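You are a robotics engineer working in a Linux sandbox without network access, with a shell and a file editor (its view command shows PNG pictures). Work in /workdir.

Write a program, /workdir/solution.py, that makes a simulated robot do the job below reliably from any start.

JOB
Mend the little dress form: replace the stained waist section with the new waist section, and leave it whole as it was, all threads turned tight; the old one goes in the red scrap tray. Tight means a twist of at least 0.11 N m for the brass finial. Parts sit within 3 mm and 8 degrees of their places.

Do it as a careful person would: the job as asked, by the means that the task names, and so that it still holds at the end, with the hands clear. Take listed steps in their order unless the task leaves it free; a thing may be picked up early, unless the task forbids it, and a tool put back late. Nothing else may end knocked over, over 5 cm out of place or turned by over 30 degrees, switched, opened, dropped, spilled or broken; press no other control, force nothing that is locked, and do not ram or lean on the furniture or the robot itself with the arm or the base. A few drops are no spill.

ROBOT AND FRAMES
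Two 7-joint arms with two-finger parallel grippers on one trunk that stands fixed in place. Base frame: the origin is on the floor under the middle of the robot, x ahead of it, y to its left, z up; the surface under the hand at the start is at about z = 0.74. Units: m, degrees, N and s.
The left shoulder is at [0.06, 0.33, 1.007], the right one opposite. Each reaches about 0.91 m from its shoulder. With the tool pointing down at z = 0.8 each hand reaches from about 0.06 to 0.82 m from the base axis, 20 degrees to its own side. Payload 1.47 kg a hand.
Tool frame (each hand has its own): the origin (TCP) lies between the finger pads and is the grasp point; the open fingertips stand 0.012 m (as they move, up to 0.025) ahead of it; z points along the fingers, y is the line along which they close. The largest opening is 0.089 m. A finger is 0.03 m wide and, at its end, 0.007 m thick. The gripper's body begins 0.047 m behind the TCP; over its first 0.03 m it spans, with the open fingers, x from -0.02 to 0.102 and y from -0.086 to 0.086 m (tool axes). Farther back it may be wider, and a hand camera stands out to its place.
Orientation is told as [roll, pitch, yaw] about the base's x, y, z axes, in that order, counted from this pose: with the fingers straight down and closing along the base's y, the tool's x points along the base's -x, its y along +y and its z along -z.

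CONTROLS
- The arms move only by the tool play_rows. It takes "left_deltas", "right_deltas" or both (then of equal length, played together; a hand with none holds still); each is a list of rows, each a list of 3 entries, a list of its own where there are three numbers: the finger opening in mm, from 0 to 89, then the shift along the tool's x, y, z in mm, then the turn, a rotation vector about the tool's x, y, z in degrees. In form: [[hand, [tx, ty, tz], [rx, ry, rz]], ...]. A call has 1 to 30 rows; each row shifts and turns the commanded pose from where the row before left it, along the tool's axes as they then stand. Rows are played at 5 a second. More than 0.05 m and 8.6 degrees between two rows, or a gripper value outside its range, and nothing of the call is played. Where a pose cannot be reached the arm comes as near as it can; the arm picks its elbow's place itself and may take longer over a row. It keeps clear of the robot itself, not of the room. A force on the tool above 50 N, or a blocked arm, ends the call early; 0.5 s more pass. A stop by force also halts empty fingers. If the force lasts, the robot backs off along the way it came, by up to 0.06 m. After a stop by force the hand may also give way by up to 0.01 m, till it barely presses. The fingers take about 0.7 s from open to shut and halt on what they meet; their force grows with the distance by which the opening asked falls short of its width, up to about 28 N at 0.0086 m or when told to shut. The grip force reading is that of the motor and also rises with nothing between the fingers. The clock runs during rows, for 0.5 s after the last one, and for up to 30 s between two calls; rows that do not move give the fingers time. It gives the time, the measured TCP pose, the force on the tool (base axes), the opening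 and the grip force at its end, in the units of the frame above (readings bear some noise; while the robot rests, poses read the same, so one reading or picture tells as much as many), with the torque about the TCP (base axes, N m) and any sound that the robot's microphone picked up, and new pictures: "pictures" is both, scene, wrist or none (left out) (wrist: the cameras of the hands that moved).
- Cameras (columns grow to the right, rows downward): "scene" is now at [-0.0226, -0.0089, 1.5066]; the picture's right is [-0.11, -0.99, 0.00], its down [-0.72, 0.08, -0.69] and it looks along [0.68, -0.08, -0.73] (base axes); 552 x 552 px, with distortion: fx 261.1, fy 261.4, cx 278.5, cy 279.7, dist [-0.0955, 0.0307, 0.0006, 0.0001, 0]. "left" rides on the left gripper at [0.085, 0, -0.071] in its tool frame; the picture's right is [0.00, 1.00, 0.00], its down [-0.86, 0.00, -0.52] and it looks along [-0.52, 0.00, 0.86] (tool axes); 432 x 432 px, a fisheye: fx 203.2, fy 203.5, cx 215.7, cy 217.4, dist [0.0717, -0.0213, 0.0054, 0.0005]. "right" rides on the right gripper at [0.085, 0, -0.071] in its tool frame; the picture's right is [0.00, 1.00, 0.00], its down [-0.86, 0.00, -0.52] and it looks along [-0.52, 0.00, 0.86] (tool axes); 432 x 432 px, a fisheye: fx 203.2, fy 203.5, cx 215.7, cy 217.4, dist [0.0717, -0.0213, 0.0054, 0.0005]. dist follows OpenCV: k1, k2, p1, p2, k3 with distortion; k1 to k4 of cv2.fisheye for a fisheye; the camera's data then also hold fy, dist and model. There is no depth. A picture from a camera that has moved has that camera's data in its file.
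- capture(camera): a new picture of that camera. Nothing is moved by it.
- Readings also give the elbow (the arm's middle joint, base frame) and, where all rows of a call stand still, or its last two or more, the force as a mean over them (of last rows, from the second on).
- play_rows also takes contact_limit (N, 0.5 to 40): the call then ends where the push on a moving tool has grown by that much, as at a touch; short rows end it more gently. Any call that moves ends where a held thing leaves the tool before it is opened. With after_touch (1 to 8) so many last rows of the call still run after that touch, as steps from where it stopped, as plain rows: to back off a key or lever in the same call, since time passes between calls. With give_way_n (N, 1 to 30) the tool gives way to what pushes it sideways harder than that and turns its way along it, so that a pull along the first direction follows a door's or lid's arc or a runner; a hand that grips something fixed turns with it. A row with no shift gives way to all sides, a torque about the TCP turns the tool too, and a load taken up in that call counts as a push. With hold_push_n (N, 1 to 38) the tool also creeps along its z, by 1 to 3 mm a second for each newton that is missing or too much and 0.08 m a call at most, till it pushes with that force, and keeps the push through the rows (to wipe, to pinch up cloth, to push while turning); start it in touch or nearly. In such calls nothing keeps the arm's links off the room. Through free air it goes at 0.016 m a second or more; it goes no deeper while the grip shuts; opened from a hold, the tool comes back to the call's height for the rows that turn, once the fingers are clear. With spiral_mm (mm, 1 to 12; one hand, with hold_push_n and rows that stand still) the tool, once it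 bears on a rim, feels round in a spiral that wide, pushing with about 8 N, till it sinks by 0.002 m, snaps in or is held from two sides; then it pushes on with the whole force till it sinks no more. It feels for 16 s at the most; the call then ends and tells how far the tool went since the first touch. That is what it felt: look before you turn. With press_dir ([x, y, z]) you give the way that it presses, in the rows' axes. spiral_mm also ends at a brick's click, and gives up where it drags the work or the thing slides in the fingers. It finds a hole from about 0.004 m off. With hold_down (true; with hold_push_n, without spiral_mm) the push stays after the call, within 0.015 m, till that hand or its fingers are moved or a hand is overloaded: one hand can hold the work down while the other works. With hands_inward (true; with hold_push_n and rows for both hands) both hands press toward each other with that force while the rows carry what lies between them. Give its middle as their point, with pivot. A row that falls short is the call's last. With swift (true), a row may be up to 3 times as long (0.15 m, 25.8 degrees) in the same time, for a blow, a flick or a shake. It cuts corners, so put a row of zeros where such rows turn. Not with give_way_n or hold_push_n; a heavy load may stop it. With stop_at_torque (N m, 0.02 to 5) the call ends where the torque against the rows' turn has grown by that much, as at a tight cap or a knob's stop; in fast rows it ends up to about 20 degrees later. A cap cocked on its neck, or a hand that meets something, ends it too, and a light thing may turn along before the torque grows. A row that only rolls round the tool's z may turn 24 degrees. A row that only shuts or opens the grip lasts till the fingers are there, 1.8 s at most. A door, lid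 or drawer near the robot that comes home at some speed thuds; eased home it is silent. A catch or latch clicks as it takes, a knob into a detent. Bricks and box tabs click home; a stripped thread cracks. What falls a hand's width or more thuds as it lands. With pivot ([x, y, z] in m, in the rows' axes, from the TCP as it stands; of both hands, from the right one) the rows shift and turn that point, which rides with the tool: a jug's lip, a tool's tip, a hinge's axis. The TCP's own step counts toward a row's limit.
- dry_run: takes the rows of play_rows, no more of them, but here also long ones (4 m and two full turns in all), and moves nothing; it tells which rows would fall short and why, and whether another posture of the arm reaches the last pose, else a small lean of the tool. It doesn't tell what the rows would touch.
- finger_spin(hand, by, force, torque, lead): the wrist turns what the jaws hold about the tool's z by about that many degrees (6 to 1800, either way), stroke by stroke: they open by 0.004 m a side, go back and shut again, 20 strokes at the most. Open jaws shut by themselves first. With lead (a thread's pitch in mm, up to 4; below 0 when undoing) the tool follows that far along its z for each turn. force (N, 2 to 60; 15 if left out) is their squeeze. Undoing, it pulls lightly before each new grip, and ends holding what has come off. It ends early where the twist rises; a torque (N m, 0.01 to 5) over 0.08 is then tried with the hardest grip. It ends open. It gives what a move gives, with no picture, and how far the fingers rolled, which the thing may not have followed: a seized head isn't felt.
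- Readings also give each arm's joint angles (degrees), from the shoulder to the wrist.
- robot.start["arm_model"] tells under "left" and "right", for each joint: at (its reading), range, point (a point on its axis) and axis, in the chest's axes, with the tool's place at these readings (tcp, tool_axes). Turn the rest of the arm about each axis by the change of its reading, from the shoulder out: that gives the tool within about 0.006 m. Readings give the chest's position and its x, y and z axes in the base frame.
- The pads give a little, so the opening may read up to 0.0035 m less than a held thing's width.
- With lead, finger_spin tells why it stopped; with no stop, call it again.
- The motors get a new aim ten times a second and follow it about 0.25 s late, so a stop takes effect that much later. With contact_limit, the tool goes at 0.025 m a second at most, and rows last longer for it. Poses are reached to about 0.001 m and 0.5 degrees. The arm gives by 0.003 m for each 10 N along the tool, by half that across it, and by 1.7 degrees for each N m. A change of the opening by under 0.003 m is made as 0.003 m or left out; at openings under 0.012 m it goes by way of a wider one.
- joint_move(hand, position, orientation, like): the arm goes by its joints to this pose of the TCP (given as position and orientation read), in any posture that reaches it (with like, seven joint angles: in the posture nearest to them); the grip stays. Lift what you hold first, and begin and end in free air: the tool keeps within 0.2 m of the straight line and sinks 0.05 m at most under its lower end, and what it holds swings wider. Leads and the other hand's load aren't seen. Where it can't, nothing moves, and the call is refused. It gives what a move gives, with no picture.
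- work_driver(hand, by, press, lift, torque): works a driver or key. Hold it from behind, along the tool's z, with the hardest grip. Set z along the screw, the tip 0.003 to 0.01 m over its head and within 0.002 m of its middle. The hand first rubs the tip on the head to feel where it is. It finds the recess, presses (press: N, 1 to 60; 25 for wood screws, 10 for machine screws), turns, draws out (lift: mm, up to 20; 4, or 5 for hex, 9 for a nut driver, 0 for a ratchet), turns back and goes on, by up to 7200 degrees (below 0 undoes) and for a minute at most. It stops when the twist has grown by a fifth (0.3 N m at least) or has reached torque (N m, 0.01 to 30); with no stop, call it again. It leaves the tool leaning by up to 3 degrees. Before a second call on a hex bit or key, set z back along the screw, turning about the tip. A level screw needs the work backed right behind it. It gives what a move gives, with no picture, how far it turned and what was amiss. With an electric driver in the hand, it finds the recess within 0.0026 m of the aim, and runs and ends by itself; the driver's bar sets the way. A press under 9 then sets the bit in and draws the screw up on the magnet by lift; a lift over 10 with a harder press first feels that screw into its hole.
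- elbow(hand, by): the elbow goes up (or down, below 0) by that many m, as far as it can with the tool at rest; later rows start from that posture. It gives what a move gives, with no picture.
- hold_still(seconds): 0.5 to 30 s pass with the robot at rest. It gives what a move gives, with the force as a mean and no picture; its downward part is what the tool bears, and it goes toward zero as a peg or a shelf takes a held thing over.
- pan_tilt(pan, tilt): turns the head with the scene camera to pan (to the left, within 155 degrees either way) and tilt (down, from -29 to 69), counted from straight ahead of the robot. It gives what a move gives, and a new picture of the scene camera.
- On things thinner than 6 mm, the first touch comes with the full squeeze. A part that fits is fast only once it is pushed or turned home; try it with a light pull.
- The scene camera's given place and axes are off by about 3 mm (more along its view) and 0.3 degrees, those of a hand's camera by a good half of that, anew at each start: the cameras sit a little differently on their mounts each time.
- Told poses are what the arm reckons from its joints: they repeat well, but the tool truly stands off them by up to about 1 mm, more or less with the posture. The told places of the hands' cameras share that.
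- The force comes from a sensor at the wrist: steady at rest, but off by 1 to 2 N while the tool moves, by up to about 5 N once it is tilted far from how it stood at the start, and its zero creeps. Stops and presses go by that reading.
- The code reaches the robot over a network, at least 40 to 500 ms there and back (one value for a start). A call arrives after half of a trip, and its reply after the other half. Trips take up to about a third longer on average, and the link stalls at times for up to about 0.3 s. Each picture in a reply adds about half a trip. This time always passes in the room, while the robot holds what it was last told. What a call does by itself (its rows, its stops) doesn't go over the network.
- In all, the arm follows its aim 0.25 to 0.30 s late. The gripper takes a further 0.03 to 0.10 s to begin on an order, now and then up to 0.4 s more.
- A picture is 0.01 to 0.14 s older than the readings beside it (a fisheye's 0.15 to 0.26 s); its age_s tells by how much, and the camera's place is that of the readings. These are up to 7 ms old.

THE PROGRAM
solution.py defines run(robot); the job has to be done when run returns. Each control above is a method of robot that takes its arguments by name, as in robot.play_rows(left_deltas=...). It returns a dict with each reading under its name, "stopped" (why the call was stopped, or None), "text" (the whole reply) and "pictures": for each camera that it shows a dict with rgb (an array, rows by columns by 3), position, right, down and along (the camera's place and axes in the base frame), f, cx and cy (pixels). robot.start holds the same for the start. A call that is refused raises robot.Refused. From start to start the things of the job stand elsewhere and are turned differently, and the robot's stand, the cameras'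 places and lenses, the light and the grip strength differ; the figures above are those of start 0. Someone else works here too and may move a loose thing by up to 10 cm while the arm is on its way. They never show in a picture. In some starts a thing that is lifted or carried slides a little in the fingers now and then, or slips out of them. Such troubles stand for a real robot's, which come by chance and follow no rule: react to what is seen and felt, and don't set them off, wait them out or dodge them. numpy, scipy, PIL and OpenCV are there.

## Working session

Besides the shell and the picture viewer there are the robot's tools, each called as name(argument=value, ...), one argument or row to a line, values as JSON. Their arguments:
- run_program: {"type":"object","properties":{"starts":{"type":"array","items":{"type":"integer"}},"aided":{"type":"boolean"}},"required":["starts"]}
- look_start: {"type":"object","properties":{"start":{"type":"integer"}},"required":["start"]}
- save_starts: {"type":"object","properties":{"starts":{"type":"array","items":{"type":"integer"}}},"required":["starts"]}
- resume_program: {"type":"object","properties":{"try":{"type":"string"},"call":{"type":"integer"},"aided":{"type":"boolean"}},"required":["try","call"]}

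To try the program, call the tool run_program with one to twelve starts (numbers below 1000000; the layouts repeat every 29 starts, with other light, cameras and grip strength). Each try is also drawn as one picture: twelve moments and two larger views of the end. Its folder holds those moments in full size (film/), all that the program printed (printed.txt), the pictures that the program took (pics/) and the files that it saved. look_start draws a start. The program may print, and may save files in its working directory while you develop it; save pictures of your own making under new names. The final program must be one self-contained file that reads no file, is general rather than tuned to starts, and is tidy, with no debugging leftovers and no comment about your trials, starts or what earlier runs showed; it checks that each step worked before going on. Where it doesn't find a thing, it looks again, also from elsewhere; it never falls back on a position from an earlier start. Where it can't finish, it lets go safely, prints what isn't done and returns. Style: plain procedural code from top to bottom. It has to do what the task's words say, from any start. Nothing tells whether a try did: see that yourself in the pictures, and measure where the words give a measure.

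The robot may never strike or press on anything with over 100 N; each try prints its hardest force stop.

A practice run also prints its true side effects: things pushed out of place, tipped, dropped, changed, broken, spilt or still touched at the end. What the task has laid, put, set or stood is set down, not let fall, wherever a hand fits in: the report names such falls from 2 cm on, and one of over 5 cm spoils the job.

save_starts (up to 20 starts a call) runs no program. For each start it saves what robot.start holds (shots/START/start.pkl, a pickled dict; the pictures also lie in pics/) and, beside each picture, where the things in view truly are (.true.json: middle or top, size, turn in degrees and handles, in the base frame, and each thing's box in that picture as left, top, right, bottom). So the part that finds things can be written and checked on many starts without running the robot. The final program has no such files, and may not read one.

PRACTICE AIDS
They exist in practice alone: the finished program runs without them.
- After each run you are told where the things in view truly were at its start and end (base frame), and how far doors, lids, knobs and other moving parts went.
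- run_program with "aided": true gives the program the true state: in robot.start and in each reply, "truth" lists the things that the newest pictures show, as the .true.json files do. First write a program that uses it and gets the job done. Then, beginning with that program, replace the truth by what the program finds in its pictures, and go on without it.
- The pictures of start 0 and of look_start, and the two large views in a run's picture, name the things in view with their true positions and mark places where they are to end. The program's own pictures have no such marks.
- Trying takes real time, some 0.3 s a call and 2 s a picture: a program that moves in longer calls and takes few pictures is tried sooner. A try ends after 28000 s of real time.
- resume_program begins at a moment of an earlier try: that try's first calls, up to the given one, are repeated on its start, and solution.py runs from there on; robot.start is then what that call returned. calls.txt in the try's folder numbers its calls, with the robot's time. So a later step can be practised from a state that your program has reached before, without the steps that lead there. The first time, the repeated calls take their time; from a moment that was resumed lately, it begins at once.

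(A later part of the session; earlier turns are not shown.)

```bash
cd /workdir && wc -l dev/main.py && sed -n 1,420p dev/main.py
```

```text
1217 dev/main.py
"""Mend the little dress form.

The finial is unscrewed, the parts above the waist are lifted off the post and laid in a row,
the stained waist goes to the red tray, and the form is built up again on the new waist.
Everything is found with the hand cameras, by fitting the parts' outlines to the pictures.

A hand pose is (position, heading, tilt): the fingers point down at tilt 0 and lean towards
the heading as the tilt grows. A part's pose is (middle of its underside, axes).
"""
import cv2
import numpy as np
from scipy.ndimage import gaussian_filter1d
from scipy.spatial import cKDTree
from scipy.spatial.transform import Rotation

# Heights in m.
TABLE = 0.74
TRAY_FLOOR = 0.744
BODY_BASE = 0.795
BAR_TOP = 0.967
STUD_TOP = 0.981
THREAD_LENGTH = 0.006
SEAT = {'finial': 0.969, 'neck': 0.949, 'shoulder': 0.927, 'chest': 0.905, 'bust': 0.883,
        'rib': 0.861, 'old waist': 0.839, 'new waist': 0.839}
UPPER_PARTS = ['finial', 'neck', 'shoulder', 'chest', 'bust', 'rib']
ROUND_PARTS = ['finial', 'neck']

# Shapes in mm. The body: height, half length, depth to the front, depth to the back.
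BODY = [(0, 41.8, 26.2, 28.8), (11, 43, 26.3, 32.3), (22, 42.8, 26.4, 31.3), (33, 38.9, 25.3, 27.8),
        (44, 33.2, 23.2, 23.8), (55, 31.6, 22.1, 22), (66, 31.4, 22.5, 21.5), (77, 33.9, 23.8, 21.6),
        (88, 36.7, 29.2, 23.7), (99, 38, 33.5, 23.8), (110, 39.2, 32.1, 24.7), (121, 40, 27, 24.7),
        (132, 43, 22.8, 24), (138, 46.3, 20.6, 22.6), (143, 44.6, 19.2, 20.6), (148, 35, 17.6, 18.1),
        (154, 18.6, 14.4, 14.9)]
FINIAL = [(0, 13.4), (17.2, 13.45), (21, 6), (22, 5), (27.7, 7.6), (31.2, 5), (34, 2.3)]
NECK = [(0, 14.1), (10, 14.1), (20, 14.1)]

# Colours after white balance: warmth, greenness and how far each may stray.
COLOUR = {'cream': (0.42, 0.075, 0.2, 0.055), 'brown': (0.65, -0.055, 0.4, 0.06),
          'brass': (1.4, 0.35, 0.6, 0.17), 'red': (1.1, -0.5, 0.5, 0.25),
          'green': (-0.08, 0.17, 0.15, 0.09), 'grey': (0, 0, 0.14, 0.06)}

# How freely a fit may shift (m) and turn (rad) a shape, about the base's axes.
STANDING = (0.02, 0.02, 1e-4, 1e-4, 1e-4, 0.4)
LEVEL = (0.01, 0.01, 0.003, 1e-4, 1e-4, 0.4)
ANY_WAY = (0.01, 0.01, 0.005, 0.15, 0.15, 0.15)
GOOD_FIT = 0.5

CELL = 0.0025
GRID = np.stack(np.meshgrid(np.arange(0.1, 0.95, CELL), np.arange(-0.6, 0.7, CELL), 0, indexing='ij'), -1)[:, :, 0]

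SIDE = {'left': 1, 'right': -1}
SIDE_TILT = 60
SAFE_HEIGHT = 1.05
ROW = {'finial': 0.565, 'neck': 0.495, 'shoulder': 0.41, 'chest': 0.3, 'bust': 0.195, 'rib': 0.095,
       'old waist': 0, 'new waist': 0}
TIGHT = 0.18
TRIES = 6

READING = {}    # the robot's newest readings
GRIP = {}       # hand: the opening asked for, mm
LENS = {}       # hand: white balance and sideways mounting error of its camera
HELD = {}       # hand: name of the part it carries, and that part's pose in the tool's axes
PLACE = {}      # name: pose of a part that is off the form, as last seen
FORM = {}       # the form's pose, the parts on it and what is known of its post
BENCH = {}      # trays, free surface, the row and the hands' tasks


class Unfinished(Exception):
    """The job cannot go on."""


class Lost(Exception):
    """The part is not where it should be and has to be looked for."""


def up(height):
    return np.array([0, 0, height])


def at_height(point, height):
    return np.array([point[0], point[1], height])


def towards(heading):
    return np.array([np.cos(np.radians(heading)), np.sin(np.radians(heading)), 0])


def bearing(vector):
    return np.degrees(np.arctan2(vector[1], vector[0]))


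def wrap(angle):
    return (angle + 180) % 360 - 180


def apart(a, b):
    return np.linalg.norm(np.asarray(a)[..., :2] - np.asarray(b)[..., :2], axis=-1)


def turned(yaw, pitch=0):
    return Rotation.from_euler('yz', [pitch, yaw], degrees=True).as_matrix()


# ---------------------------------------------------------------- shapes

def ring(height, half, front, back, squareness):
    angle = np.linspace(0, 2 * np.pi, 48, endpoint=False)
    x, y = (np.sign(v) * np.abs(v) ** (2 / squareness) for v in (np.cos(angle), np.sin(angle)))
    return np.stack([half * x, np.where(y < 0, front, back) * y, np.full(48, height)], 1) / 1000


def body_rings(low, high):
    """The body's outlines between two heights, measured from the lower one."""
    low, high = (round((height - BODY_BASE) * 1000) for height in (low, high))
    return np.array([ring(z - low, *size, 2.35) for z, *size in BODY if low <= z <= high])


def shape_of(name):
    if name == 'finial':
        rings, hole, colour = np.array([ring(z, r, r, r, 2) for z, r in FINIAL]), None, 'brass'
    elif name == 'neck':
        rings, hole, colour = np.array([ring(z, r, r, r, 2) for z, r in NECK]), ring(0, 8, 8, 8, 2), 'brown'
    else:
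        rings, hole, colour = body_rings(SEAT[name], SEAT[name] + 0.022), ring(0, 7, 3.6, 3.6, 20), 'cream'
    front, back = rings[..., 1].min(), rings[..., 1].max()
    return {'rings': rings, 'hole': hole, 'colour': colour, 'height': rings[..., 2].max(),
            'width': (back - front) * 1000, 'middle': (back + front) / 2}


SHAPE = {name: shape_of(name) for name in SEAT}


def body_up_to(height):
    return {'rings': body_rings(BODY_BASE, height), 'hole': None, 'colour': 'cream'}


def centre_of(name, pose):
    return pose[0] + pose[1] @ [0, SHAPE[name]['middle'], SHAPE[name]['height'] / 2]


def points_of(name, pose):
    return SHAPE[name]['rings'].reshape(-1, 3) @ pose[1].T + pose[0]


# ---------------------------------------------------------------- pictures

def project(view, points):
    offset = points - view['position']
    x, y, z = offset @ view['right'], offset @ view['down'], offset @ view['along']
    radius = np.hypot(x, y) + 1e-12
    angle = np.arctan2(radius, z)
    scale = angle * np.polyval([*view['dist'][3::-1], 1], angle ** 2) / radius
    return np.stack([view['cx'] + view['f'] * x * scale, view['cy'] + view['fy'] * y * scale], -1)


def sample(view, pixels):
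    pixels = pixels.astype(np.float32)
    return cv2.remap(view['rgb'], pixels[..., 0], pixels[..., 1], cv2.INTER_LINEAR)


def from_above(view, height):
    return sample(view, project(view, GRID + up(height)))


def chroma(rgb):
    red, green, blue = np.moveaxis(np.log(rgb + 8), -1, 0)
    return red - blue, green - (red + blue) / 2


def likeness(rgb, colour):
    warmth, greenness = chroma(rgb)
    warm, green, warm_spread, green_spread = COLOUR[colour]
    return 1 / (1 + (((warmth - warm) / warm_spread) ** 2 + ((greenness - green) / green_spread) ** 2) ** 2 / 2)


def smooth(image, size):
    return cv2.blur(np.float32(image), (int(size / CELL) | 1,) * 2)


def view_of(picture, hand):
    """A picture with its highlights spread out and the grey table as white."""
    view = {key: np.array(picture[key], float)
            for key in ('position', 'right', 'down', 'along', 'f', 'fy', 'cx', 'cy', 'dist')}
    rgb = np.float32(picture['rgb'])
    view['rgb'] = rgb + np.float32(0.013) * np.maximum(rgb - 190, 0) ** 2
    if hand not in LENS:
        rgb = from_above(view, TABLE)[(abs(GRID[..., 0] - 0.42) < 0.12) & (abs(GRID[..., 1]) < 0.45)]
        warmth, greenness = chroma(rgb)
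        grey = np.median(rgb[(abs(warmth) < 0.3) & (abs(greenness) < 0.08) & (rgb.mean(1) > 70)], 0)
        LENS[hand] = {'white': grey.mean() / grey, 'shift': 0}
    view['rgb'] *= LENS[hand]['white']
    view['position'] += LENS[hand]['shift'] * view['right']
    return view


def outline(view, rings, count):
    """Pixels round the outline of a stack of rings, their outward normals and their places in space."""
    pixels = project(view, rings)
    corner, zoom = pixels.min((0, 1)), 400 / np.ptp(pixels, axis=(0, 1)).max()
    drawn = np.round((pixels - corner) * zoom + 2).astype(np.int32)
    mask = np.zeros((405, 405), np.uint8)
    for k in range(max(1, len(drawn) - 1)):
        cv2.fillConvexPoly(mask, cv2.convexHull(drawn[k:k + 2].reshape(-1, 2)), 1)
    line = max(cv2.findContours(mask, cv2.RETR_EXTERNAL, cv2.CHAIN_APPROX_NONE)[0], key=len)[:, 0].astype(float)
    chosen = np.linspace(0, len(line), count, endpoint=False).astype(int)
    tangent = gaussian_filter1d(line, 6, 0, order=1, mode='wrap')[chosen]
    normal = tangent[:, ::-1] * [-1, 1] / (np.linalg.norm(tangent, axis=1, keepdims=True) + 1e-9)
    line = (gaussian_filter1d(line, 3, 0, mode='wrap')[chosen] - 2) / zoom + corner
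    return line, normal, rings.reshape(-1, 3)[cKDTree(pixels.reshape(-1, 2)).query(line)[1]]


def find_edges(view, line, normal, reach, colour, contrast):
    """How far along each normal the colour ends, and how sure that is."""
    steps = np.arange(-reach - 2.5, reach + 2.6, 0.5)
    rgb = sample(view, line[:, None] + steps[:, None] * normal[:, None])
    like = likeness(gaussian_filter1d(rgb, 1, 1), colour)
    slope = gaussian_filter1d(rgb, 1.4, 1, order=1) * 4 / (rgb.mean((1, 2), keepdims=True) + 15)
    red, green, blue = np.moveaxis(slope, -1, 0)
    strength = np.sqrt(slope.mean(2) ** 2 + 4 * (red - blue) ** 2 + 4 * (2 * green - red - blue) ** 2)
    before, here, after = strength[:, 4:-6], strength[:, 5:-5], strength[:, 6:-4]
    merit = (here >= before) * (here > after) * here / (here + 0.25)
    merit *= (like[:, :-10] + 0.1) * (1.15 - contrast * like[:, 10:])
    best = np.arange(len(line)), (merit / (1 + (steps[5:-5] / (0.7 * reach)) ** 2)).argmax(1)
    between = (before - after)[best] / np.minimum((before - 2 * here + after)[best], -1e-6) / 4
    return steps[best[1] + 5] + np.clip(between, -0.3, 0.3), np.minimum(merit[best] / 0.4, 1)


def fit(view, shape, pose, freedom, with_hole=True):
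    """Move a shape till its outline lies on the picture's edges. Gives the pose and a quality from 0 to 1."""
    position, axes = pose
    freedom, total = np.array(freedom), np.zeros(6)
    size = np.ptp(project(view, shape['rings'] @ axes.T + position), axis=(0, 1)).max()
    for share in (0.15, 0.11, 0.08, 0.05, 0.03, 0.02, 0.015, 0.015):
        reach = float(np.clip(round(share * size), 2, 16))
        line, normal, places = outline(view, shape['rings'] @ axes.T + position, 100)
        found = [(normal, places, *find_edges(view, line, normal, reach, shape['colour'], 1))]
        if with_hole and shape['hole'] is not None and share <= 0.03 and abs(axes[2, 2]) > 0.7:
            rim = shape['hole'] + up(shape['height'] * (axes[2, 2] > 0))
            line, normal, places = outline(view, rim[None] @ axes.T + position, 24)
            found.append((-normal, places, *find_edges(view, line, -normal, reach, shape['colour'], 0.15)))
        normal, places, offset, sureness = map(np.concatenate, zip(*found))
        basis = np.eye(3)[:, None]
        motions = np.concatenate([basis + 0 * places, np.cross(basis, places - position)]) * 1e-5
        effect = ((project(view, places + motions) - project(view, places)) * normal).sum(2).T * 1e5 * freedom
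        step = np.zeros(6)
        for spread in (reach / 2, reach / 4, max(reach / 6, 0.4)):
            weighted = effect.T * sureness / (1 + ((offset - effect @ step) / spread) ** 2)
            step = np.linalg.solve(weighted @ effect + 2 * np.eye(6), weighted @ offset - 2 * total)
        total += step
        position = position + (step * freedom)[:3]
        axes = Rotation.from_rotvec((step * freedom)[3:]).as_matrix() @ axes
    return (position, axes), np.mean(sureness / (1 + ((offset - effect @ step) / 0.8) ** 2))


def best_of(fits):
    return max(fits, key=lambda result: result[1], default=(None, 0))


def stripe_vote(view, name, pose):
    """1 where the black stripe shows on the section's front, -1 where it is on its back, else 0."""
    waistline = SHAPE[name]['rings'][1]
    for face, depth in ((-1, waistline[:, 1].min()), (1, waistline[:, 1].max())):
        spots = np.array([[x, depth, waistline[0, 2]] for x in (-0.009, 0, 0.009)]) @ pose[1].T + pose[0]
        sight = view['position'] - spots[1]
        if face * pose[1][:, 1] @ sight > 0.35 * np.linalg.norm(sight):
            left, middle, right = sample(view, project(view, spots)[None])[0].mean(1)
            return -face if middle < 0.65 * min(left, right) else face
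    return 0


def floor_at(point):
    in_tray = apart(point, BENCH['tray']) < 0.075 or apart(point, BENCH['spares']) < 0.07
    return TRAY_FLOOR if in_tray else TABLE


def resting_poses(name, centre):
    """The ways in which a part can lie with its centre at this place."""
    if name in ROUND_PARTS:
        ways = [turned(BENCH['row yaw'])] + [turned(yaw, 90) for yaw in range(0, 360, 30)]
    else:
        ways = [turned(yaw, pitch) for yaw in range(0, 360, 30) for pitch in (0, 180)]
    for axes in ways:
        pose = (np.zeros(3), axes)
        yield at_height(centre - centre_of(name, pose), floor_at(centre) - points_of(name, pose)[:, 2].min()), axes


def colour_patches(view, name):
    """For each cell of the table, how much of a patch as wide as the part has its colour. The form is left out."""
    like = likeness(from_above(view, TABLE + 0.018), SHAPE[name]['colour'])
    for height in np.arange(BODY_BASE - 0.02, body_top() + 0.01, 0.02):
        share = (height - TABLE - 0.018) / (view['position'][2] - TABLE - 0.018)
        like *= apart(GRID + share * (view['position'] - GRID), FORM['pose'][0]) > 0.046
    return smooth(like * BENCH['top'], SHAPE[name]['width'] / 1000)


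def spot_part(view, name, near, radius):
    """Fit the part to the patches of its colour on the table, the best fit first."""
    shape = SHAPE[name]
    like = colour_patches(view, name) * (apart(GRID, near) < radius)
    for other, pose in PLACE.items():
        if other != name and SHAPE[other]['colour'] == shape['colour']:
            like *= apart(GRID, pose[0]) > 0.035
    found = []
    while like.max() > 0.35 and len(found) < 5:
        peak = GRID[np.unravel_index(like.argmax(), like.shape)]
        patch = (apart(GRID, peak) < 0.03) & (like > 0.8 * like.max())
        fits = [fit(view, shape, pose, LEVEL) for pose in resting_poses(name, GRID[patch].mean(0))]
        if name not in ROUND_PARTS:
            fits = [(pose, quality + 0.1 * min(stripe_vote(view, name, pose), 0) + 0.02 * (pose[1][2, 2] - 1))
                    for pose, quality in fits]
        found.append(best_of(fits))
        like *= apart(GRID, peak) > 0.05
    return sorted(found, key=lambda result: -result[1])


def spot_form(views):
    """The dark round foot with the cream body over it."""
    span = np.arange(-30, 31) * CELL
    radius = np.hypot(*np.meshgrid(span, span))
    inside, outside = abs(radius - 0.052) < 0.006, abs(radius - 0.068) < 0.006
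    template = np.float32(outside / outside.sum() - inside / inside.sum())
    score = 0
    for view in views:
        rim = cv2.filter2D(np.log(from_above(view, TABLE + 0.004).mean(2) + 30), -1, template)
        cream = smooth(likeness(from_above(view, BODY_BASE + 0.02), 'cream'), 0.06)
        score = score + np.maximum(rim, 0) * (cream + 0.1) * (GRID[..., 0] > 0.3)
    return GRID[np.unravel_index(score.argmax(), score.shape)] + up(BODY_BASE) if score.max() > 0.1 else None


def spot_tray(views):
    """The corners of the red tray's rim."""
    red = np.max([likeness(from_above(view, TABLE + 0.02), 'red') for view in views], 0) > 0.5
    count, labels, stats, _ = cv2.connectedComponentsWithStats(np.uint8(red))
    for k in 1 + np.argsort(-stats[1:, cv2.CC_STAT_AREA])[:2]:
        box = cv2.minAreaRect(np.float32(GRID[labels == k][:, :2]))
        if abs(min(box[1]) - 0.132) < 0.015 and abs(max(box[1]) - 0.152) < 0.015:
            return cv2.boxPoints(box).astype(float)
    return None


def map_table(views):
    """Where the table top is, and where it is bare."""
    bare = 0
    for view in views:
        rgb = from_above(view, TABLE)
        lit = rgb.mean(2) > 0.4 * np.percentile(rgb.mean(2), 75)
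        bare = np.maximum(bare, lit * (likeness(rgb, 'grey') + likeness(rgb, 'green') > 0.5))
    BENCH['bare'] = smooth(bare, 0.03) > 0.8
    off_table = (BENCH['bare'][:, abs(GRID[0, :, 1]) < 0.3].mean(1) < 0.5) & (GRID[:, 0, 0] < 0.4)
    BENCH['edge'] = GRID[off_table, 0, 0].max(initial=0.19) - 0.008
    BENCH['top'] = GRID[..., 0] > BENCH['edge']
    BENCH['bare'] &= BENCH['top']


# ---------------------------------------------------------------- room for the hand

def tool_axes(heading, tilt):
    return turned(heading, -tilt) @ np.diag([1, -1, -1])


def cells(points):
    return np.clip(np.round((points[..., :2] - GRID[0, 0, :2]) / CELL).astype(int), 0, np.array(GRID.shape[:2]) - 1)


def height_map(without=None):
    """How high the things on the table stand, with a margin round them."""
    heights = np.where(~BENCH['bare'] & (GRID[..., 0] > BENCH['edge'] + 0.2), TABLE + 0.06, 0).astype(np.float32)
    heights[(apart(GRID, BENCH['tray']) < 0.12) | (apart(GRID, BENCH['spares']) < 0.1)] = 0
    cv2.polylines(heights, [cells(BENCH['rim'])[:, ::-1].astype(np.int32)], True, TABLE + 0.025, 2)
    for name, pose in PLACE.items():
        if name != without:
            points = points_of(name, pose)
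            cv2.fillConvexPoly(heights, cv2.convexHull(cells(points)[:, ::-1].astype(np.int32)), points[:, 2].max())
    distance = apart(GRID, FORM['pose'][0])
    heights[distance < 0.1] = np.minimum(heights[distance < 0.1], TABLE + 0.025)
    heights[distance < 0.058] = SEAT['neck'] + 0.008
    heights[distance < 0.025] = 1.012
    return cv2.dilate(heights, np.ones((3, 3)))


def hand_points(opening):
    """Points that fill the fingers, the gripper's body, the camera and the wrist, in the tool's axes."""
    half = opening / 2000
    boxes = [((-0.015, 0.015), (half, half + 0.01), (0, 0.02)), ((-0.015, 0.015), (half, half + 0.02), (-0.045, 0)),
             ((-0.02, 0.02), (0, 0.086), (-0.08, -0.047)), ((0.02, 0.11), (0, 0.035), (-0.11, -0.068)),
             ((-0.058, 0.04), (0, 0.04), (-0.12, -0.084)), ((-0.05, 0.05), (0, 0.05), (-0.3, -0.12))]
    points = np.vstack([np.stack(np.meshgrid(*(np.linspace(a, b, int((b - a) / 0.012) + 2) for a, b in box)), -1)
                        .reshape(-1, 3) for box in boxes])
    return np.vstack([points, points * [1, -1, 1]])


def is_clear(heights, points, poses):
    for position, heading, tilt in poses:
        placed = points @ tool_axes(heading, tilt).T + position
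        if np.any(placed[:, 2] < heights[tuple(cells(placed).T)]):
            return False
    return True


def bulk(hand, opening):
    points = hand_points(opening)
    return np.vstack([points, points_of(*HELD[hand])]) if hand in HELD else points


# ---------------------------------------------------------------- moving

def within_wrist(hand, heading):
    """The heading, counted within the one turn that this wrist can make."""
    return wrap(heading + 40 * SIDE[hand]) - 40 * SIDE[hand]


def measured_axes(hand):
    return Rotation.from_euler('xyz', READING[hand + '_orientation'], degrees=True).as_matrix() @ np.diag([-1, 1, -1])


def hand_pose(hand):
    axes = measured_axes(hand)
    heading = within_wrist(hand, bearing(axes[:, 1]) + 90)
    tilt = np.degrees(np.arctan2(axes[:, 2] @ towards(heading), -axes[2, 2]))
    return np.array(READING[hand + '_position']), heading, tilt
```

```bash
cd /workdir && sed -n 420,850p dev/main.py
```

```text
    return np.array(READING[hand + '_position']), heading, tilt


def raised(pose, height):
    return pose[0] + up(height), pose[1], pose[2]


def poses_along(start, path, step, turn):
    poses = []
    for goal in path:
        swing = np.hypot(goal[1] - start[1], goal[2] - start[2])
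        count = int(max(np.linalg.norm(goal[0] - start[0]) / step, swing / turn)) + 1
        poses += [tuple(a + (b - a) * k / count for a, b in zip(start, goal)) for k in range(1, count + 1)]
        start = goal
    return poses


def rows_along(hand, path, step, turn):
    position, axes, rows = hand_pose(hand)[0], measured_axes(hand), []
    for goal, heading, tilt in poses_along(hand_pose(hand), path, step, turn):
        goal_axes = tool_axes(heading, tilt)
        rows.append([GRIP[hand], (axes.T @ (goal - position) * 1000).tolist(),
                     Rotation.from_matrix(axes.T @ goal_axes).as_rotvec(degrees=True).tolist()])
        position, axes = goal, goal_axes
    return rows


def still(hand, count=1):
    return [[GRIP[hand], [0, 0, 0], [0, 0, 0]]] * count


def gap(hand):
    return READING[hand + '_finger_gap'] * 1000


def play(robot, hand, rows, **options):
    """Play rows; True if nothing stopped them. Raises Lost when a carried part leaves the fingers."""
    for first in range(0, len(rows), 30):
        READING.update(robot.play_rows(**{hand + '_deltas': rows[first:first + 30]}, **options))
        record(hand, options)  #DBG
        if hand in HELD and (gap(hand) < GRIP[hand] + 5 or 'left the tool' in str(READING['stopped'])):
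            say('SLIP', HELD[hand][0], state(hand), loud=True)  #DBG
            del HELD[hand]
            raise Lost
        if READING['stopped']:
            return False
    return True


def move(robot, hand, *path, step=0.04, **options):
    """Go through these poses in straight lines; True if the last one is reached."""
    unhindered = play(robot, hand, rows_along(hand, path, step, 7), **options)
    if unhindered and np.linalg.norm(hand_pose(hand)[0] - path[-1][0]) > 0.008: say('SHORT', path[-1], state(hand), loud=True)  #DBG
    return unhindered and np.linalg.norm(hand_pose(hand)[0] - path[-1][0]) < 0.008


def rise(robot, hand, height):
    move(robot, hand, raised(hand_pose(hand), height), step=0.02)


def settle(robot, hand, pose):
    for _ in range(3):
        if np.linalg.norm(hand_pose(hand)[0] - pose[0]) > 0.0006 or abs(hand_pose(hand)[1] - pose[1]) > 1:
            move(robot, hand, pose, step=0.01)


def set_grip(robot, hand, opening):
    GRIP[hand] = float(min(opening, 89))
    play(robot, hand, still(hand))


def route(hand, goal):
    """The lowest way to the goal that keeps the hand and its load off the things on the table."""
    start, heights, points = hand_pose(hand), height_map(), bulk(hand, max(gap(hand), GRIP[hand]))
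    points = np.vstack([points, points + measured_axes(hand).T @ up(-0.01)])
    if is_clear(heights, points, poses_along(start, [goal], 0.015, 5)):
        return [goal]
    for level in (0.85, 0.95, SAFE_HEIGHT):
        first, last = (raised(pose, max(level - pose[0][2], 0)) for pose in (start, goal))
        if is_clear(heights, points, poses_along(first, [last], 0.015, 5)):
            break
    return [first, last, goal]


def in_reach(robot, hand, *path):
    if any(abs(heading + 40 * SIDE[hand]) > 165 for _, heading, _ in path):
        return False
    rows = rows_along(hand, [*route(hand, path[0]), *path[1:]], 0.25, 40)
    return 'every row is in reach' in robot.dry_run(**{hand + '_deltas': rows[:30]})['text']


def rest(robot, hand):
    """Take the hand up and to its own side, out of the other's way."""
    pose = (np.array([0.36, 0.38 * SIDE[hand], 1.12]), -130 * SIDE[hand], 0)
    if np.linalg.norm(hand_pose(hand)[0] - pose[0]) > 0.02:
        move(robot, hand, *route(hand, pose))


def travel(robot, hand, goal):
    rest(robot, 'left' if hand == 'right' else 'right')
    for _ in range(2):
        if move(robot, hand, *route(hand, goal)):
            return
    raise Unfinished(f'the {hand} hand could not get to {goal[0].round(2)}')


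def look(robot, hand):
    play(robot, hand, still(hand), pictures='wrist')
    return view_of(READING['pictures'][hand], hand)


# ---------------------------------------------------------------- finding things

def lookouts(hand, near):
    """High places from which the table can be overseen, the nearest first."""
    poses = [(np.array([x, y, 1.09]), -170 * SIDE[hand], tilt)
             for x, y, tilt in ((0.42, 0.05, 0), (0.42, 0.3, 0), (0.42, -0.2, 0), (0.5, 0.15, -15), (0.36, -0.05, 20))]
    return sorted(poses[:3], key=lambda pose: apart(pose[0], near)) + poses[3:]


def survey(robot):
    """Find the form, the trays and the free part of the table."""
    views = [view_of(robot.start['pictures'][hand], hand) for hand in SIDE]
    for shift in ([0.05, 0.08, 0], [-0.08, 0.05, 0.03], [0.1, -0.08, 0], None):
        centre, rim = spot_form(views), spot_tray(views)
        if centre is not None and rim is not None:
            break
        if shift is None:
            raise Unfinished('the dress form or the red tray is not to be seen')
        position, heading, tilt = hand_pose('left')
        move(robot, 'left', (position + shift, heading, tilt))
        views.append(look(robot, 'left'))
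    map_table(views)
    FORM.update(pose=(centre, turned(-90)), parts=['old waist', *UPPER_PARTS[::-1]], bias=[])
    BENCH.update(rim=rim, tray=rim.mean(0), spares=centre, turner='left' if centre[1] > 0 else 'right')
    green = np.max([smooth(likeness(from_above(view, TABLE + 0.008), 'green'), 0.11) for view in views], 0)
    score = green * np.max([colour_patches(view, 'new waist') for view in views], 0)
    BENCH['spares'] = GRID[np.unravel_index(score.argmax(), score.shape)]
    say('survey', centre, BENCH['tray'], BENCH['spares'], BENCH['edge'])  #DBG


def body_top():
    return min(SEAT['neck'], SEAT[FORM['parts'][-1]] + 0.022) if FORM['parts'] else SEAT['new waist']


def see_form(view, afresh=False):
    """Update the form's pose from a picture; False if it does not show."""
    shape = body_up_to(body_top())
    pose, quality = fit(view, shape, FORM['pose'], STANDING)
    if afresh or quality < 0.6:
        centres = [centre for centre in (pose[0], spot_form([view])) if centre is not None]
        yaws = bearing(FORM['pose'][1][:, 0]) + (np.arange(0, 360, 30) if afresh else np.array([-25, 0, 25]))
        pose, quality = best_of(fit(view, shape, (centre, turned(yaw)), STANDING) for centre in centres for yaw in yaws)
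    say('form', pose[0], round(bearing(pose[1][:, 0]), 1), 'q%.2f' % quality, true('form', pose))  #DBG
    if quality > 0.4:
        FORM['pose'] = pose
    return quality > 0.4


def watch_form(robot, hand, viewpoint, afresh=False):
    """Go to the pose that viewpoint() gives and look at the form, till it is seen to stand still there."""
    for attempt in range(TRIES):
        before = FORM['pose']
        travel(robot, hand, viewpoint())
        view = look(robot, hand)
        if not see_form(view, afresh):
            travel(robot, hand, lookouts(hand, before[0])[attempt % 5])
            see_form(look(robot, hand), afresh)
        elif apart(before[0], FORM['pose'][0]) < 0.008 and before[1][:, 0] @ FORM['pose'][1][:, 0] > 0.995:
            return view
    raise Unfinished('the dress form is not to be seen standing')


def plan_row():
    """Choose the hand that carries the parts and the line on the table where they wait."""
    yaw = bearing(FORM['pose'][1][:, 0])
    hand = 'left' if wrap(2 * yaw + 184) > 0 else 'right'
    x = min(FORM['pose'][0][0] - 0.15, BENCH['tray'][0] - 0.16, 0.37)
    BENCH.update({'carrier': hand, 'row x': max(x, 0.32, BENCH['edge'] + 0.07), 'row yaw': 90 * np.sign(yaw),
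                  'turn': 0 if yaw * SIDE[hand] < 0 else 180})
    say('row', BENCH['carrier'], BENCH['turner'], BENCH['row x'])  #DBG


def grip_on(hand, name, pose, heading, tilt):
    """The hand pose that takes an upright part, with the finger tips just above its underside."""
    lean = np.radians(tilt)
    height = 0.0247 * np.cos(lean) + 0.015 * abs(np.sin(lean)) + 0.0012
    position = at_height(centre_of(name, pose), pose[0][2] + height) - 0.0115 * np.sin(lean) * towards(heading)
    return position, within_wrist(hand, heading), tilt


def side_grip(name, pose):
    return grip_on(BENCH['carrier'], name, pose, bearing(pose[1][:, 0]) + BENCH['turn'], SIDE_TILT)


def on_post(height):
    return at_height(FORM['pose'][0], height), FORM['pose'][1]


def over_post():
    position, heading, tilt = side_grip('neck', on_post(1.018))
    return position - 0.03 * towards(heading), heading, tilt


def beside_post():
    """From here the form shows past a part in the hand."""
    position, heading, tilt = side_grip('neck', on_post(STUD_TOP + 0.008))
    return position - 0.09 * towards(heading) - [0.11, 0, 0], heading, tilt


def height_on_post(view, name):
    """The height of the part's underside if it is on the post, else None."""
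    if name not in ROUND_PARTS:
        without, with_it = (fit(view, body_up_to(SEAT[name] + extra), FORM['pose'], STANDING)[1] for extra in (0, 0.022))
        say('stack', name, 'q without %.2f with %.2f' % (without, with_it))  #DBG
        if with_it > max(without, 0.45):
            return SEAT[name]
    heights = [SEAT[name] + THREAD_LENGTH * (name == 'finial')] if name in ROUND_PARTS else []
    heights += [height for height in (BAR_TOP, STUD_TOP) if height > SEAT[name] + 0.01]
    fits = [(height, fit(view, SHAPE[name], on_post(height), (0.002, 0.002, 0.001, 0.05, 0.05, 0.1), False))
            for height in heights]
    say('on post', name, [(h, (p[0] - on_post(h)[0]).round(4).tolist(), round(q, 2)) for h, (p, q) in fits])  #DBG
    height, quality = best_of((height, quality - 40 * np.linalg.norm(pose[0] - on_post(height)[0]))
                              for height, (pose, quality) in fits)
    return height if quality > 0.35 else None


def check_post(robot, name):
    """Look whether the part is on the post, and note how high."""
    if name in FORM['parts']:
        FORM['parts'].remove(name)
    FORM['height'] = height_on_post(watch_form(robot, BENCH['carrier'], beside_post), name)
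    if FORM['height'] is not None:
        FORM['parts'].append(name)
    return FORM['height'] is not None


def inspect(robot, name, pose):
    """Look closely and slantwise at what may be the part, to tell how it lies."""
    hand = 'left' if pose[0][1] > 0 else 'right'
    yaw = bearing(pose[1][:, 0])
    headings = sorted((within_wrist(hand, yaw + 90 * k) for k in (1, 3)), key=lambda heading: towards(heading)[0])
    for height in (0.87, 0.95, SAFE_HEIGHT):
        for heading in headings + [-170 * SIDE[hand]]:
            viewpoint = (at_height(pose[0] + 0.06 * towards(heading), height), heading, 0)
            if is_clear(height_map(), hand_points(89), [raised(viewpoint, -0.02)]) and in_reach(robot, hand, viewpoint):
                GRIP[hand] = 89.0
                travel(robot, hand, viewpoint)
                pose, quality = best_of(spot_part(look(robot, hand), name, pose[0], 0.06))
                say('inspect', name, describe(pose), 'q%.2f' % quality, true(name, pose))  #DBG
                if quality > GOOD_FIT:
                    PLACE[name] = pose
                return quality > GOOD_FIT
    return False


def search(robot, name, near):
    """Look over the table for a part, from one place after another."""
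    PLACE.pop(name, None)
    hand = 'left' if near[1] > 0 else 'right'
    for viewpoint in lookouts(hand, near):
        travel(robot, hand, viewpoint)
        found = spot_part(look(robot, hand), name, near, 0.55)
        say('search', name, [(describe(pose), round(quality, 2)) for pose, quality in found])  #DBG
        if any(quality > 0.35 and inspect(robot, name, pose) for pose, quality in found[:2]):
            return
    raise Unfinished(f'the {name} is not to be found')


def follow(view, name):
    """Update a part's place from a close picture; gives how far it has moved."""
    before = PLACE[name]
    pose, quality = fit(view, SHAPE[name], before, LEVEL)
    if quality < GOOD_FIT:
        pose, quality = best_of(spot_part(view, name, before[0], 0.14))
        if quality > GOOD_FIT and name not in ROUND_PARTS and pose[1][:, 0] @ before[1][:, 0] < 0.5:
            quality = 0
    say('follow', name, describe(pose), 'q%.2f' % quality, true(name, pose))  #DBG
    if quality < GOOD_FIT:
        raise Lost
    PLACE[name] = at_height(pose[0], pose[0][2] + floor_at(pose[0]) - points_of(name, pose)[:, 2].min()), pose[1]
    return apart(centre_of(name, pose), centre_of(name, before))


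def held_pose(hand):
    position, axes = HELD[hand][1]
    return hand_pose(hand)[0] + measured_axes(hand) @ position, measured_axes(hand) @ axes


def hold(hand, name, pose):
    axes = measured_axes(hand)
    HELD[hand] = name, (axes.T @ (pose[0] - hand_pose(hand)[0]), axes.T @ pose[1])


def see_held(view, hand):
    """Measure how the part sits in the fingers; False if that does not show."""
    name, expected = HELD[hand][0], held_pose(hand)
    ahead = 0.008 * towards(hand_pose(hand)[1])
    starts = [(expected[0] + shift, expected[1]) for shift in (0, ahead, -ahead, up(-0.008))]
    pose, quality = best_of(fit(view, SHAPE[name], start, ANY_WAY) for start in starts)
    lean = np.degrees(np.arccos(min(pose[1][2, 2], 1)))  #DBG
    if name in ROUND_PARTS:
        pose = pose[0], Rotation.align_vectors([pose[1][:, 2]], [expected[1][:, 2]])[0].as_matrix() @ expected[1]
    if pose[1][2, 2] > np.cos(np.radians(4)):
        level = turned(bearing(pose[1][:, 0]))
        pose = fit(view, SHAPE[name], (pose[0], level), LEVEL)[0][0], level
    say('held', name, 'moved', ((pose[0] - expected[0]) * 1000).round(1), 'lean %.1f q%.2f' % (lean, quality), true(name, pose))  #DBG
    if quality > 0.35:
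        hold(hand, name, pose)
    return quality > 0.35


# ---------------------------------------------------------------- handling the parts

def opening_for(name):
    return min(SHAPE[name]['width'] + 25, 89.0)


def close_on(robot, hand, name, pose):
    """Shut the fingers; True if what they meet is as wide as the part."""
    width = SHAPE[name]['width']
    set_grip(robot, hand, max(width - 16, 13))
    say('grip', name, state(hand))  #DBG
    if abs(gap(hand) - width) > 5:
        set_grip(robot, hand, opening_for(name))
        return False
    hold(hand, name, pose)
    return True


def release(robot, hand):
    name = HELD.pop(hand)[0]
    set_grip(robot, hand, opening_for(name))


def carrying_to(hand, goal, heading, tilt):
    """The hand pose that brings the held part's underside to the goal."""
    return goal - tool_axes(heading, tilt) @ HELD[hand][1][0], heading, tilt


def lowered_to(hand, point, heading, tilt):
    """The hand pose that rests the held part on the table with its centre over the point."""
    name, (position, axes) = HELD[hand]
    pose = tool_axes(heading, tilt) @ position, tool_axes(heading, tilt) @ axes
    lowest = points_of(name, pose)[:, 2].min()
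    return at_height(point - centre_of(name, pose), floor_at(point) - lowest), heading, tilt


def row_poses(hand, tilt):
    """Hand poses that lay the held part on bare table, the nearest to its place in the row first."""
    name, (_, axes) = HELD[hand]
    side = SIDE[BENCH['carrier']]
    heading = within_wrist(hand, BENCH['row yaw'] - bearing(tool_axes(0, tilt) @ axes[:, 1]) + 90)
    headings = [heading] if name not in ROUND_PARTS else [-90 * SIDE[hand], -30 * SIDE[hand]]
    slot = np.array([BENCH['row x'], 0.035 + side * (0.145 - ROW[name]), 0])
    shifts = [np.array([x, y, 0]) for x in (0, 0.04, -0.03, 0.08) for y in np.arange(-0.4, 0.41, 0.025)]
    bare, heights = smooth(BENCH['bare'], 0.08) > 0.9, height_map()
    later_grip = side_grip(name, (up(TABLE), turned(BENCH['row yaw'])))
    for shift in sorted(shifts, key=np.linalg.norm):
        point = slot + shift
        if (bare[tuple(cells(point))] and floor_at(point) == TABLE and heights[apart(GRID, point) < 0.035].max() == 0
                and is_clear(heights, hand_points(opening_for(name)), [(later_grip[0] + point, *later_grip[1:])])):
            yield from (lowered_to(hand, point, heading, tilt) for heading in headings)


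def tray_poses(hand, tilt):
    """Hand poses that lay the held part in the middle of the red tray."""
    for swing in (0, -15, 15, -30, 30, -45, 45, 60, -60, 90, -90, 120, -120):
        yield lowered_to(hand, BENCH['tray'] @ np.eye(2, 3), (-45 if hand == 'left' else 70) + swing, tilt)


def set_down(robot, hand, poses):
    """Lower the held part at the first of these hand poses that is free, till it touches, and let go."""
    name, heights, tried = HELD[hand][0], height_map(), []
    for pose in poses:
        if len(tried) == TRIES:
            break
        if any(apart(pose[0], other[0]) < 0.05 for other in tried):
            continue
        if is_clear(heights, bulk(hand, opening_for(name)), [pose]) and in_reach(robot, hand, raised(pose, 0.04), pose):
            travel(robot, hand, raised(pose, 0.04))
            move(robot, hand, raised(pose, -0.008), step=0.004, contact_limit=2.5)
            say('down', name, round((hand_pose(hand)[0][2] - pose[0][2]) * 1000, 1), state(hand))  #DBG
            if hand_pose(hand)[0][2] < pose[0][2] + 0.015:
                rise(robot, hand, 0.0005)
                PLACE[name] = held_pose(hand)
                release(robot, hand)
                rise(robot, hand, 0.06)
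                follow(look(robot, hand), name)
                return
            tried.append(pose)
            rise(robot, hand, 0.03)
    raise Unfinished(f'there is no room to set the {name} down')


def ways_to_take(name):
    """Grips for a part on the table: hand, hand pose, and the tilt at which the part is upright again.

    The tilt is None for the grip in which the part can go straight on the post.
    """
    position, axes = pose = PLACE[name]
    centre, yaw = centre_of(name, pose), bearing(axes[:, 0])
    if axes[2, 2] > 0.7:
        for swing in (0, 30, -30, 60, -60) if name in ROUND_PARTS else (0,):
            facing = turned(BENCH['row yaw'] + swing) if name in ROUND_PARTS else axes
            yield BENCH['carrier'], side_grip(name, (position, facing)), None
    for hand in sorted(SIDE, key=lambda hand: -SIDE[hand] * centre[1]):
        if axes[2, 2] > 0.7:
            for tilt in (0, 25, -20, 50):
                for heading in range(0, 360, 30) if name in ROUND_PARTS else (yaw + 180, yaw):
                    yield hand, grip_on(hand, name, pose, heading, tilt), tilt
        elif axes[2, 2] < -0.7:
            for heading in (yaw, yaw + 180):
                yield hand, grip_on(hand, name, (at_height(centre - 0.008 * towards(heading), floor_at(centre)),
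                                                 np.eye(3)), heading, -40), 78
        else:
            top = bearing(axes[:, 2])
            for swing, tilt, tilt_after in ((0, -30, 60), (180, 60, -30)):
                grip = grip_on(hand, name, (at_height(centre, floor_at(centre)), np.eye(3)), top + swing, tilt)
                yield hand, (at_height(position + 0.026 * towards(top), grip[0][2]), *grip[1:]), tilt_after


def choose_grip(robot, name):
    heights, points = height_map(without=name), hand_points(opening_for(name))
    for hand, grip, tilt_after in ways_to_take(name):
        if is_clear(heights, points, [grip]) and in_reach(robot, hand, raised(grip, 0.06), grip):
            return hand, grip, tilt_after
    raise Unfinished(f'the {name} lies where no hand can take it')


def take_from_table(robot, name):
```

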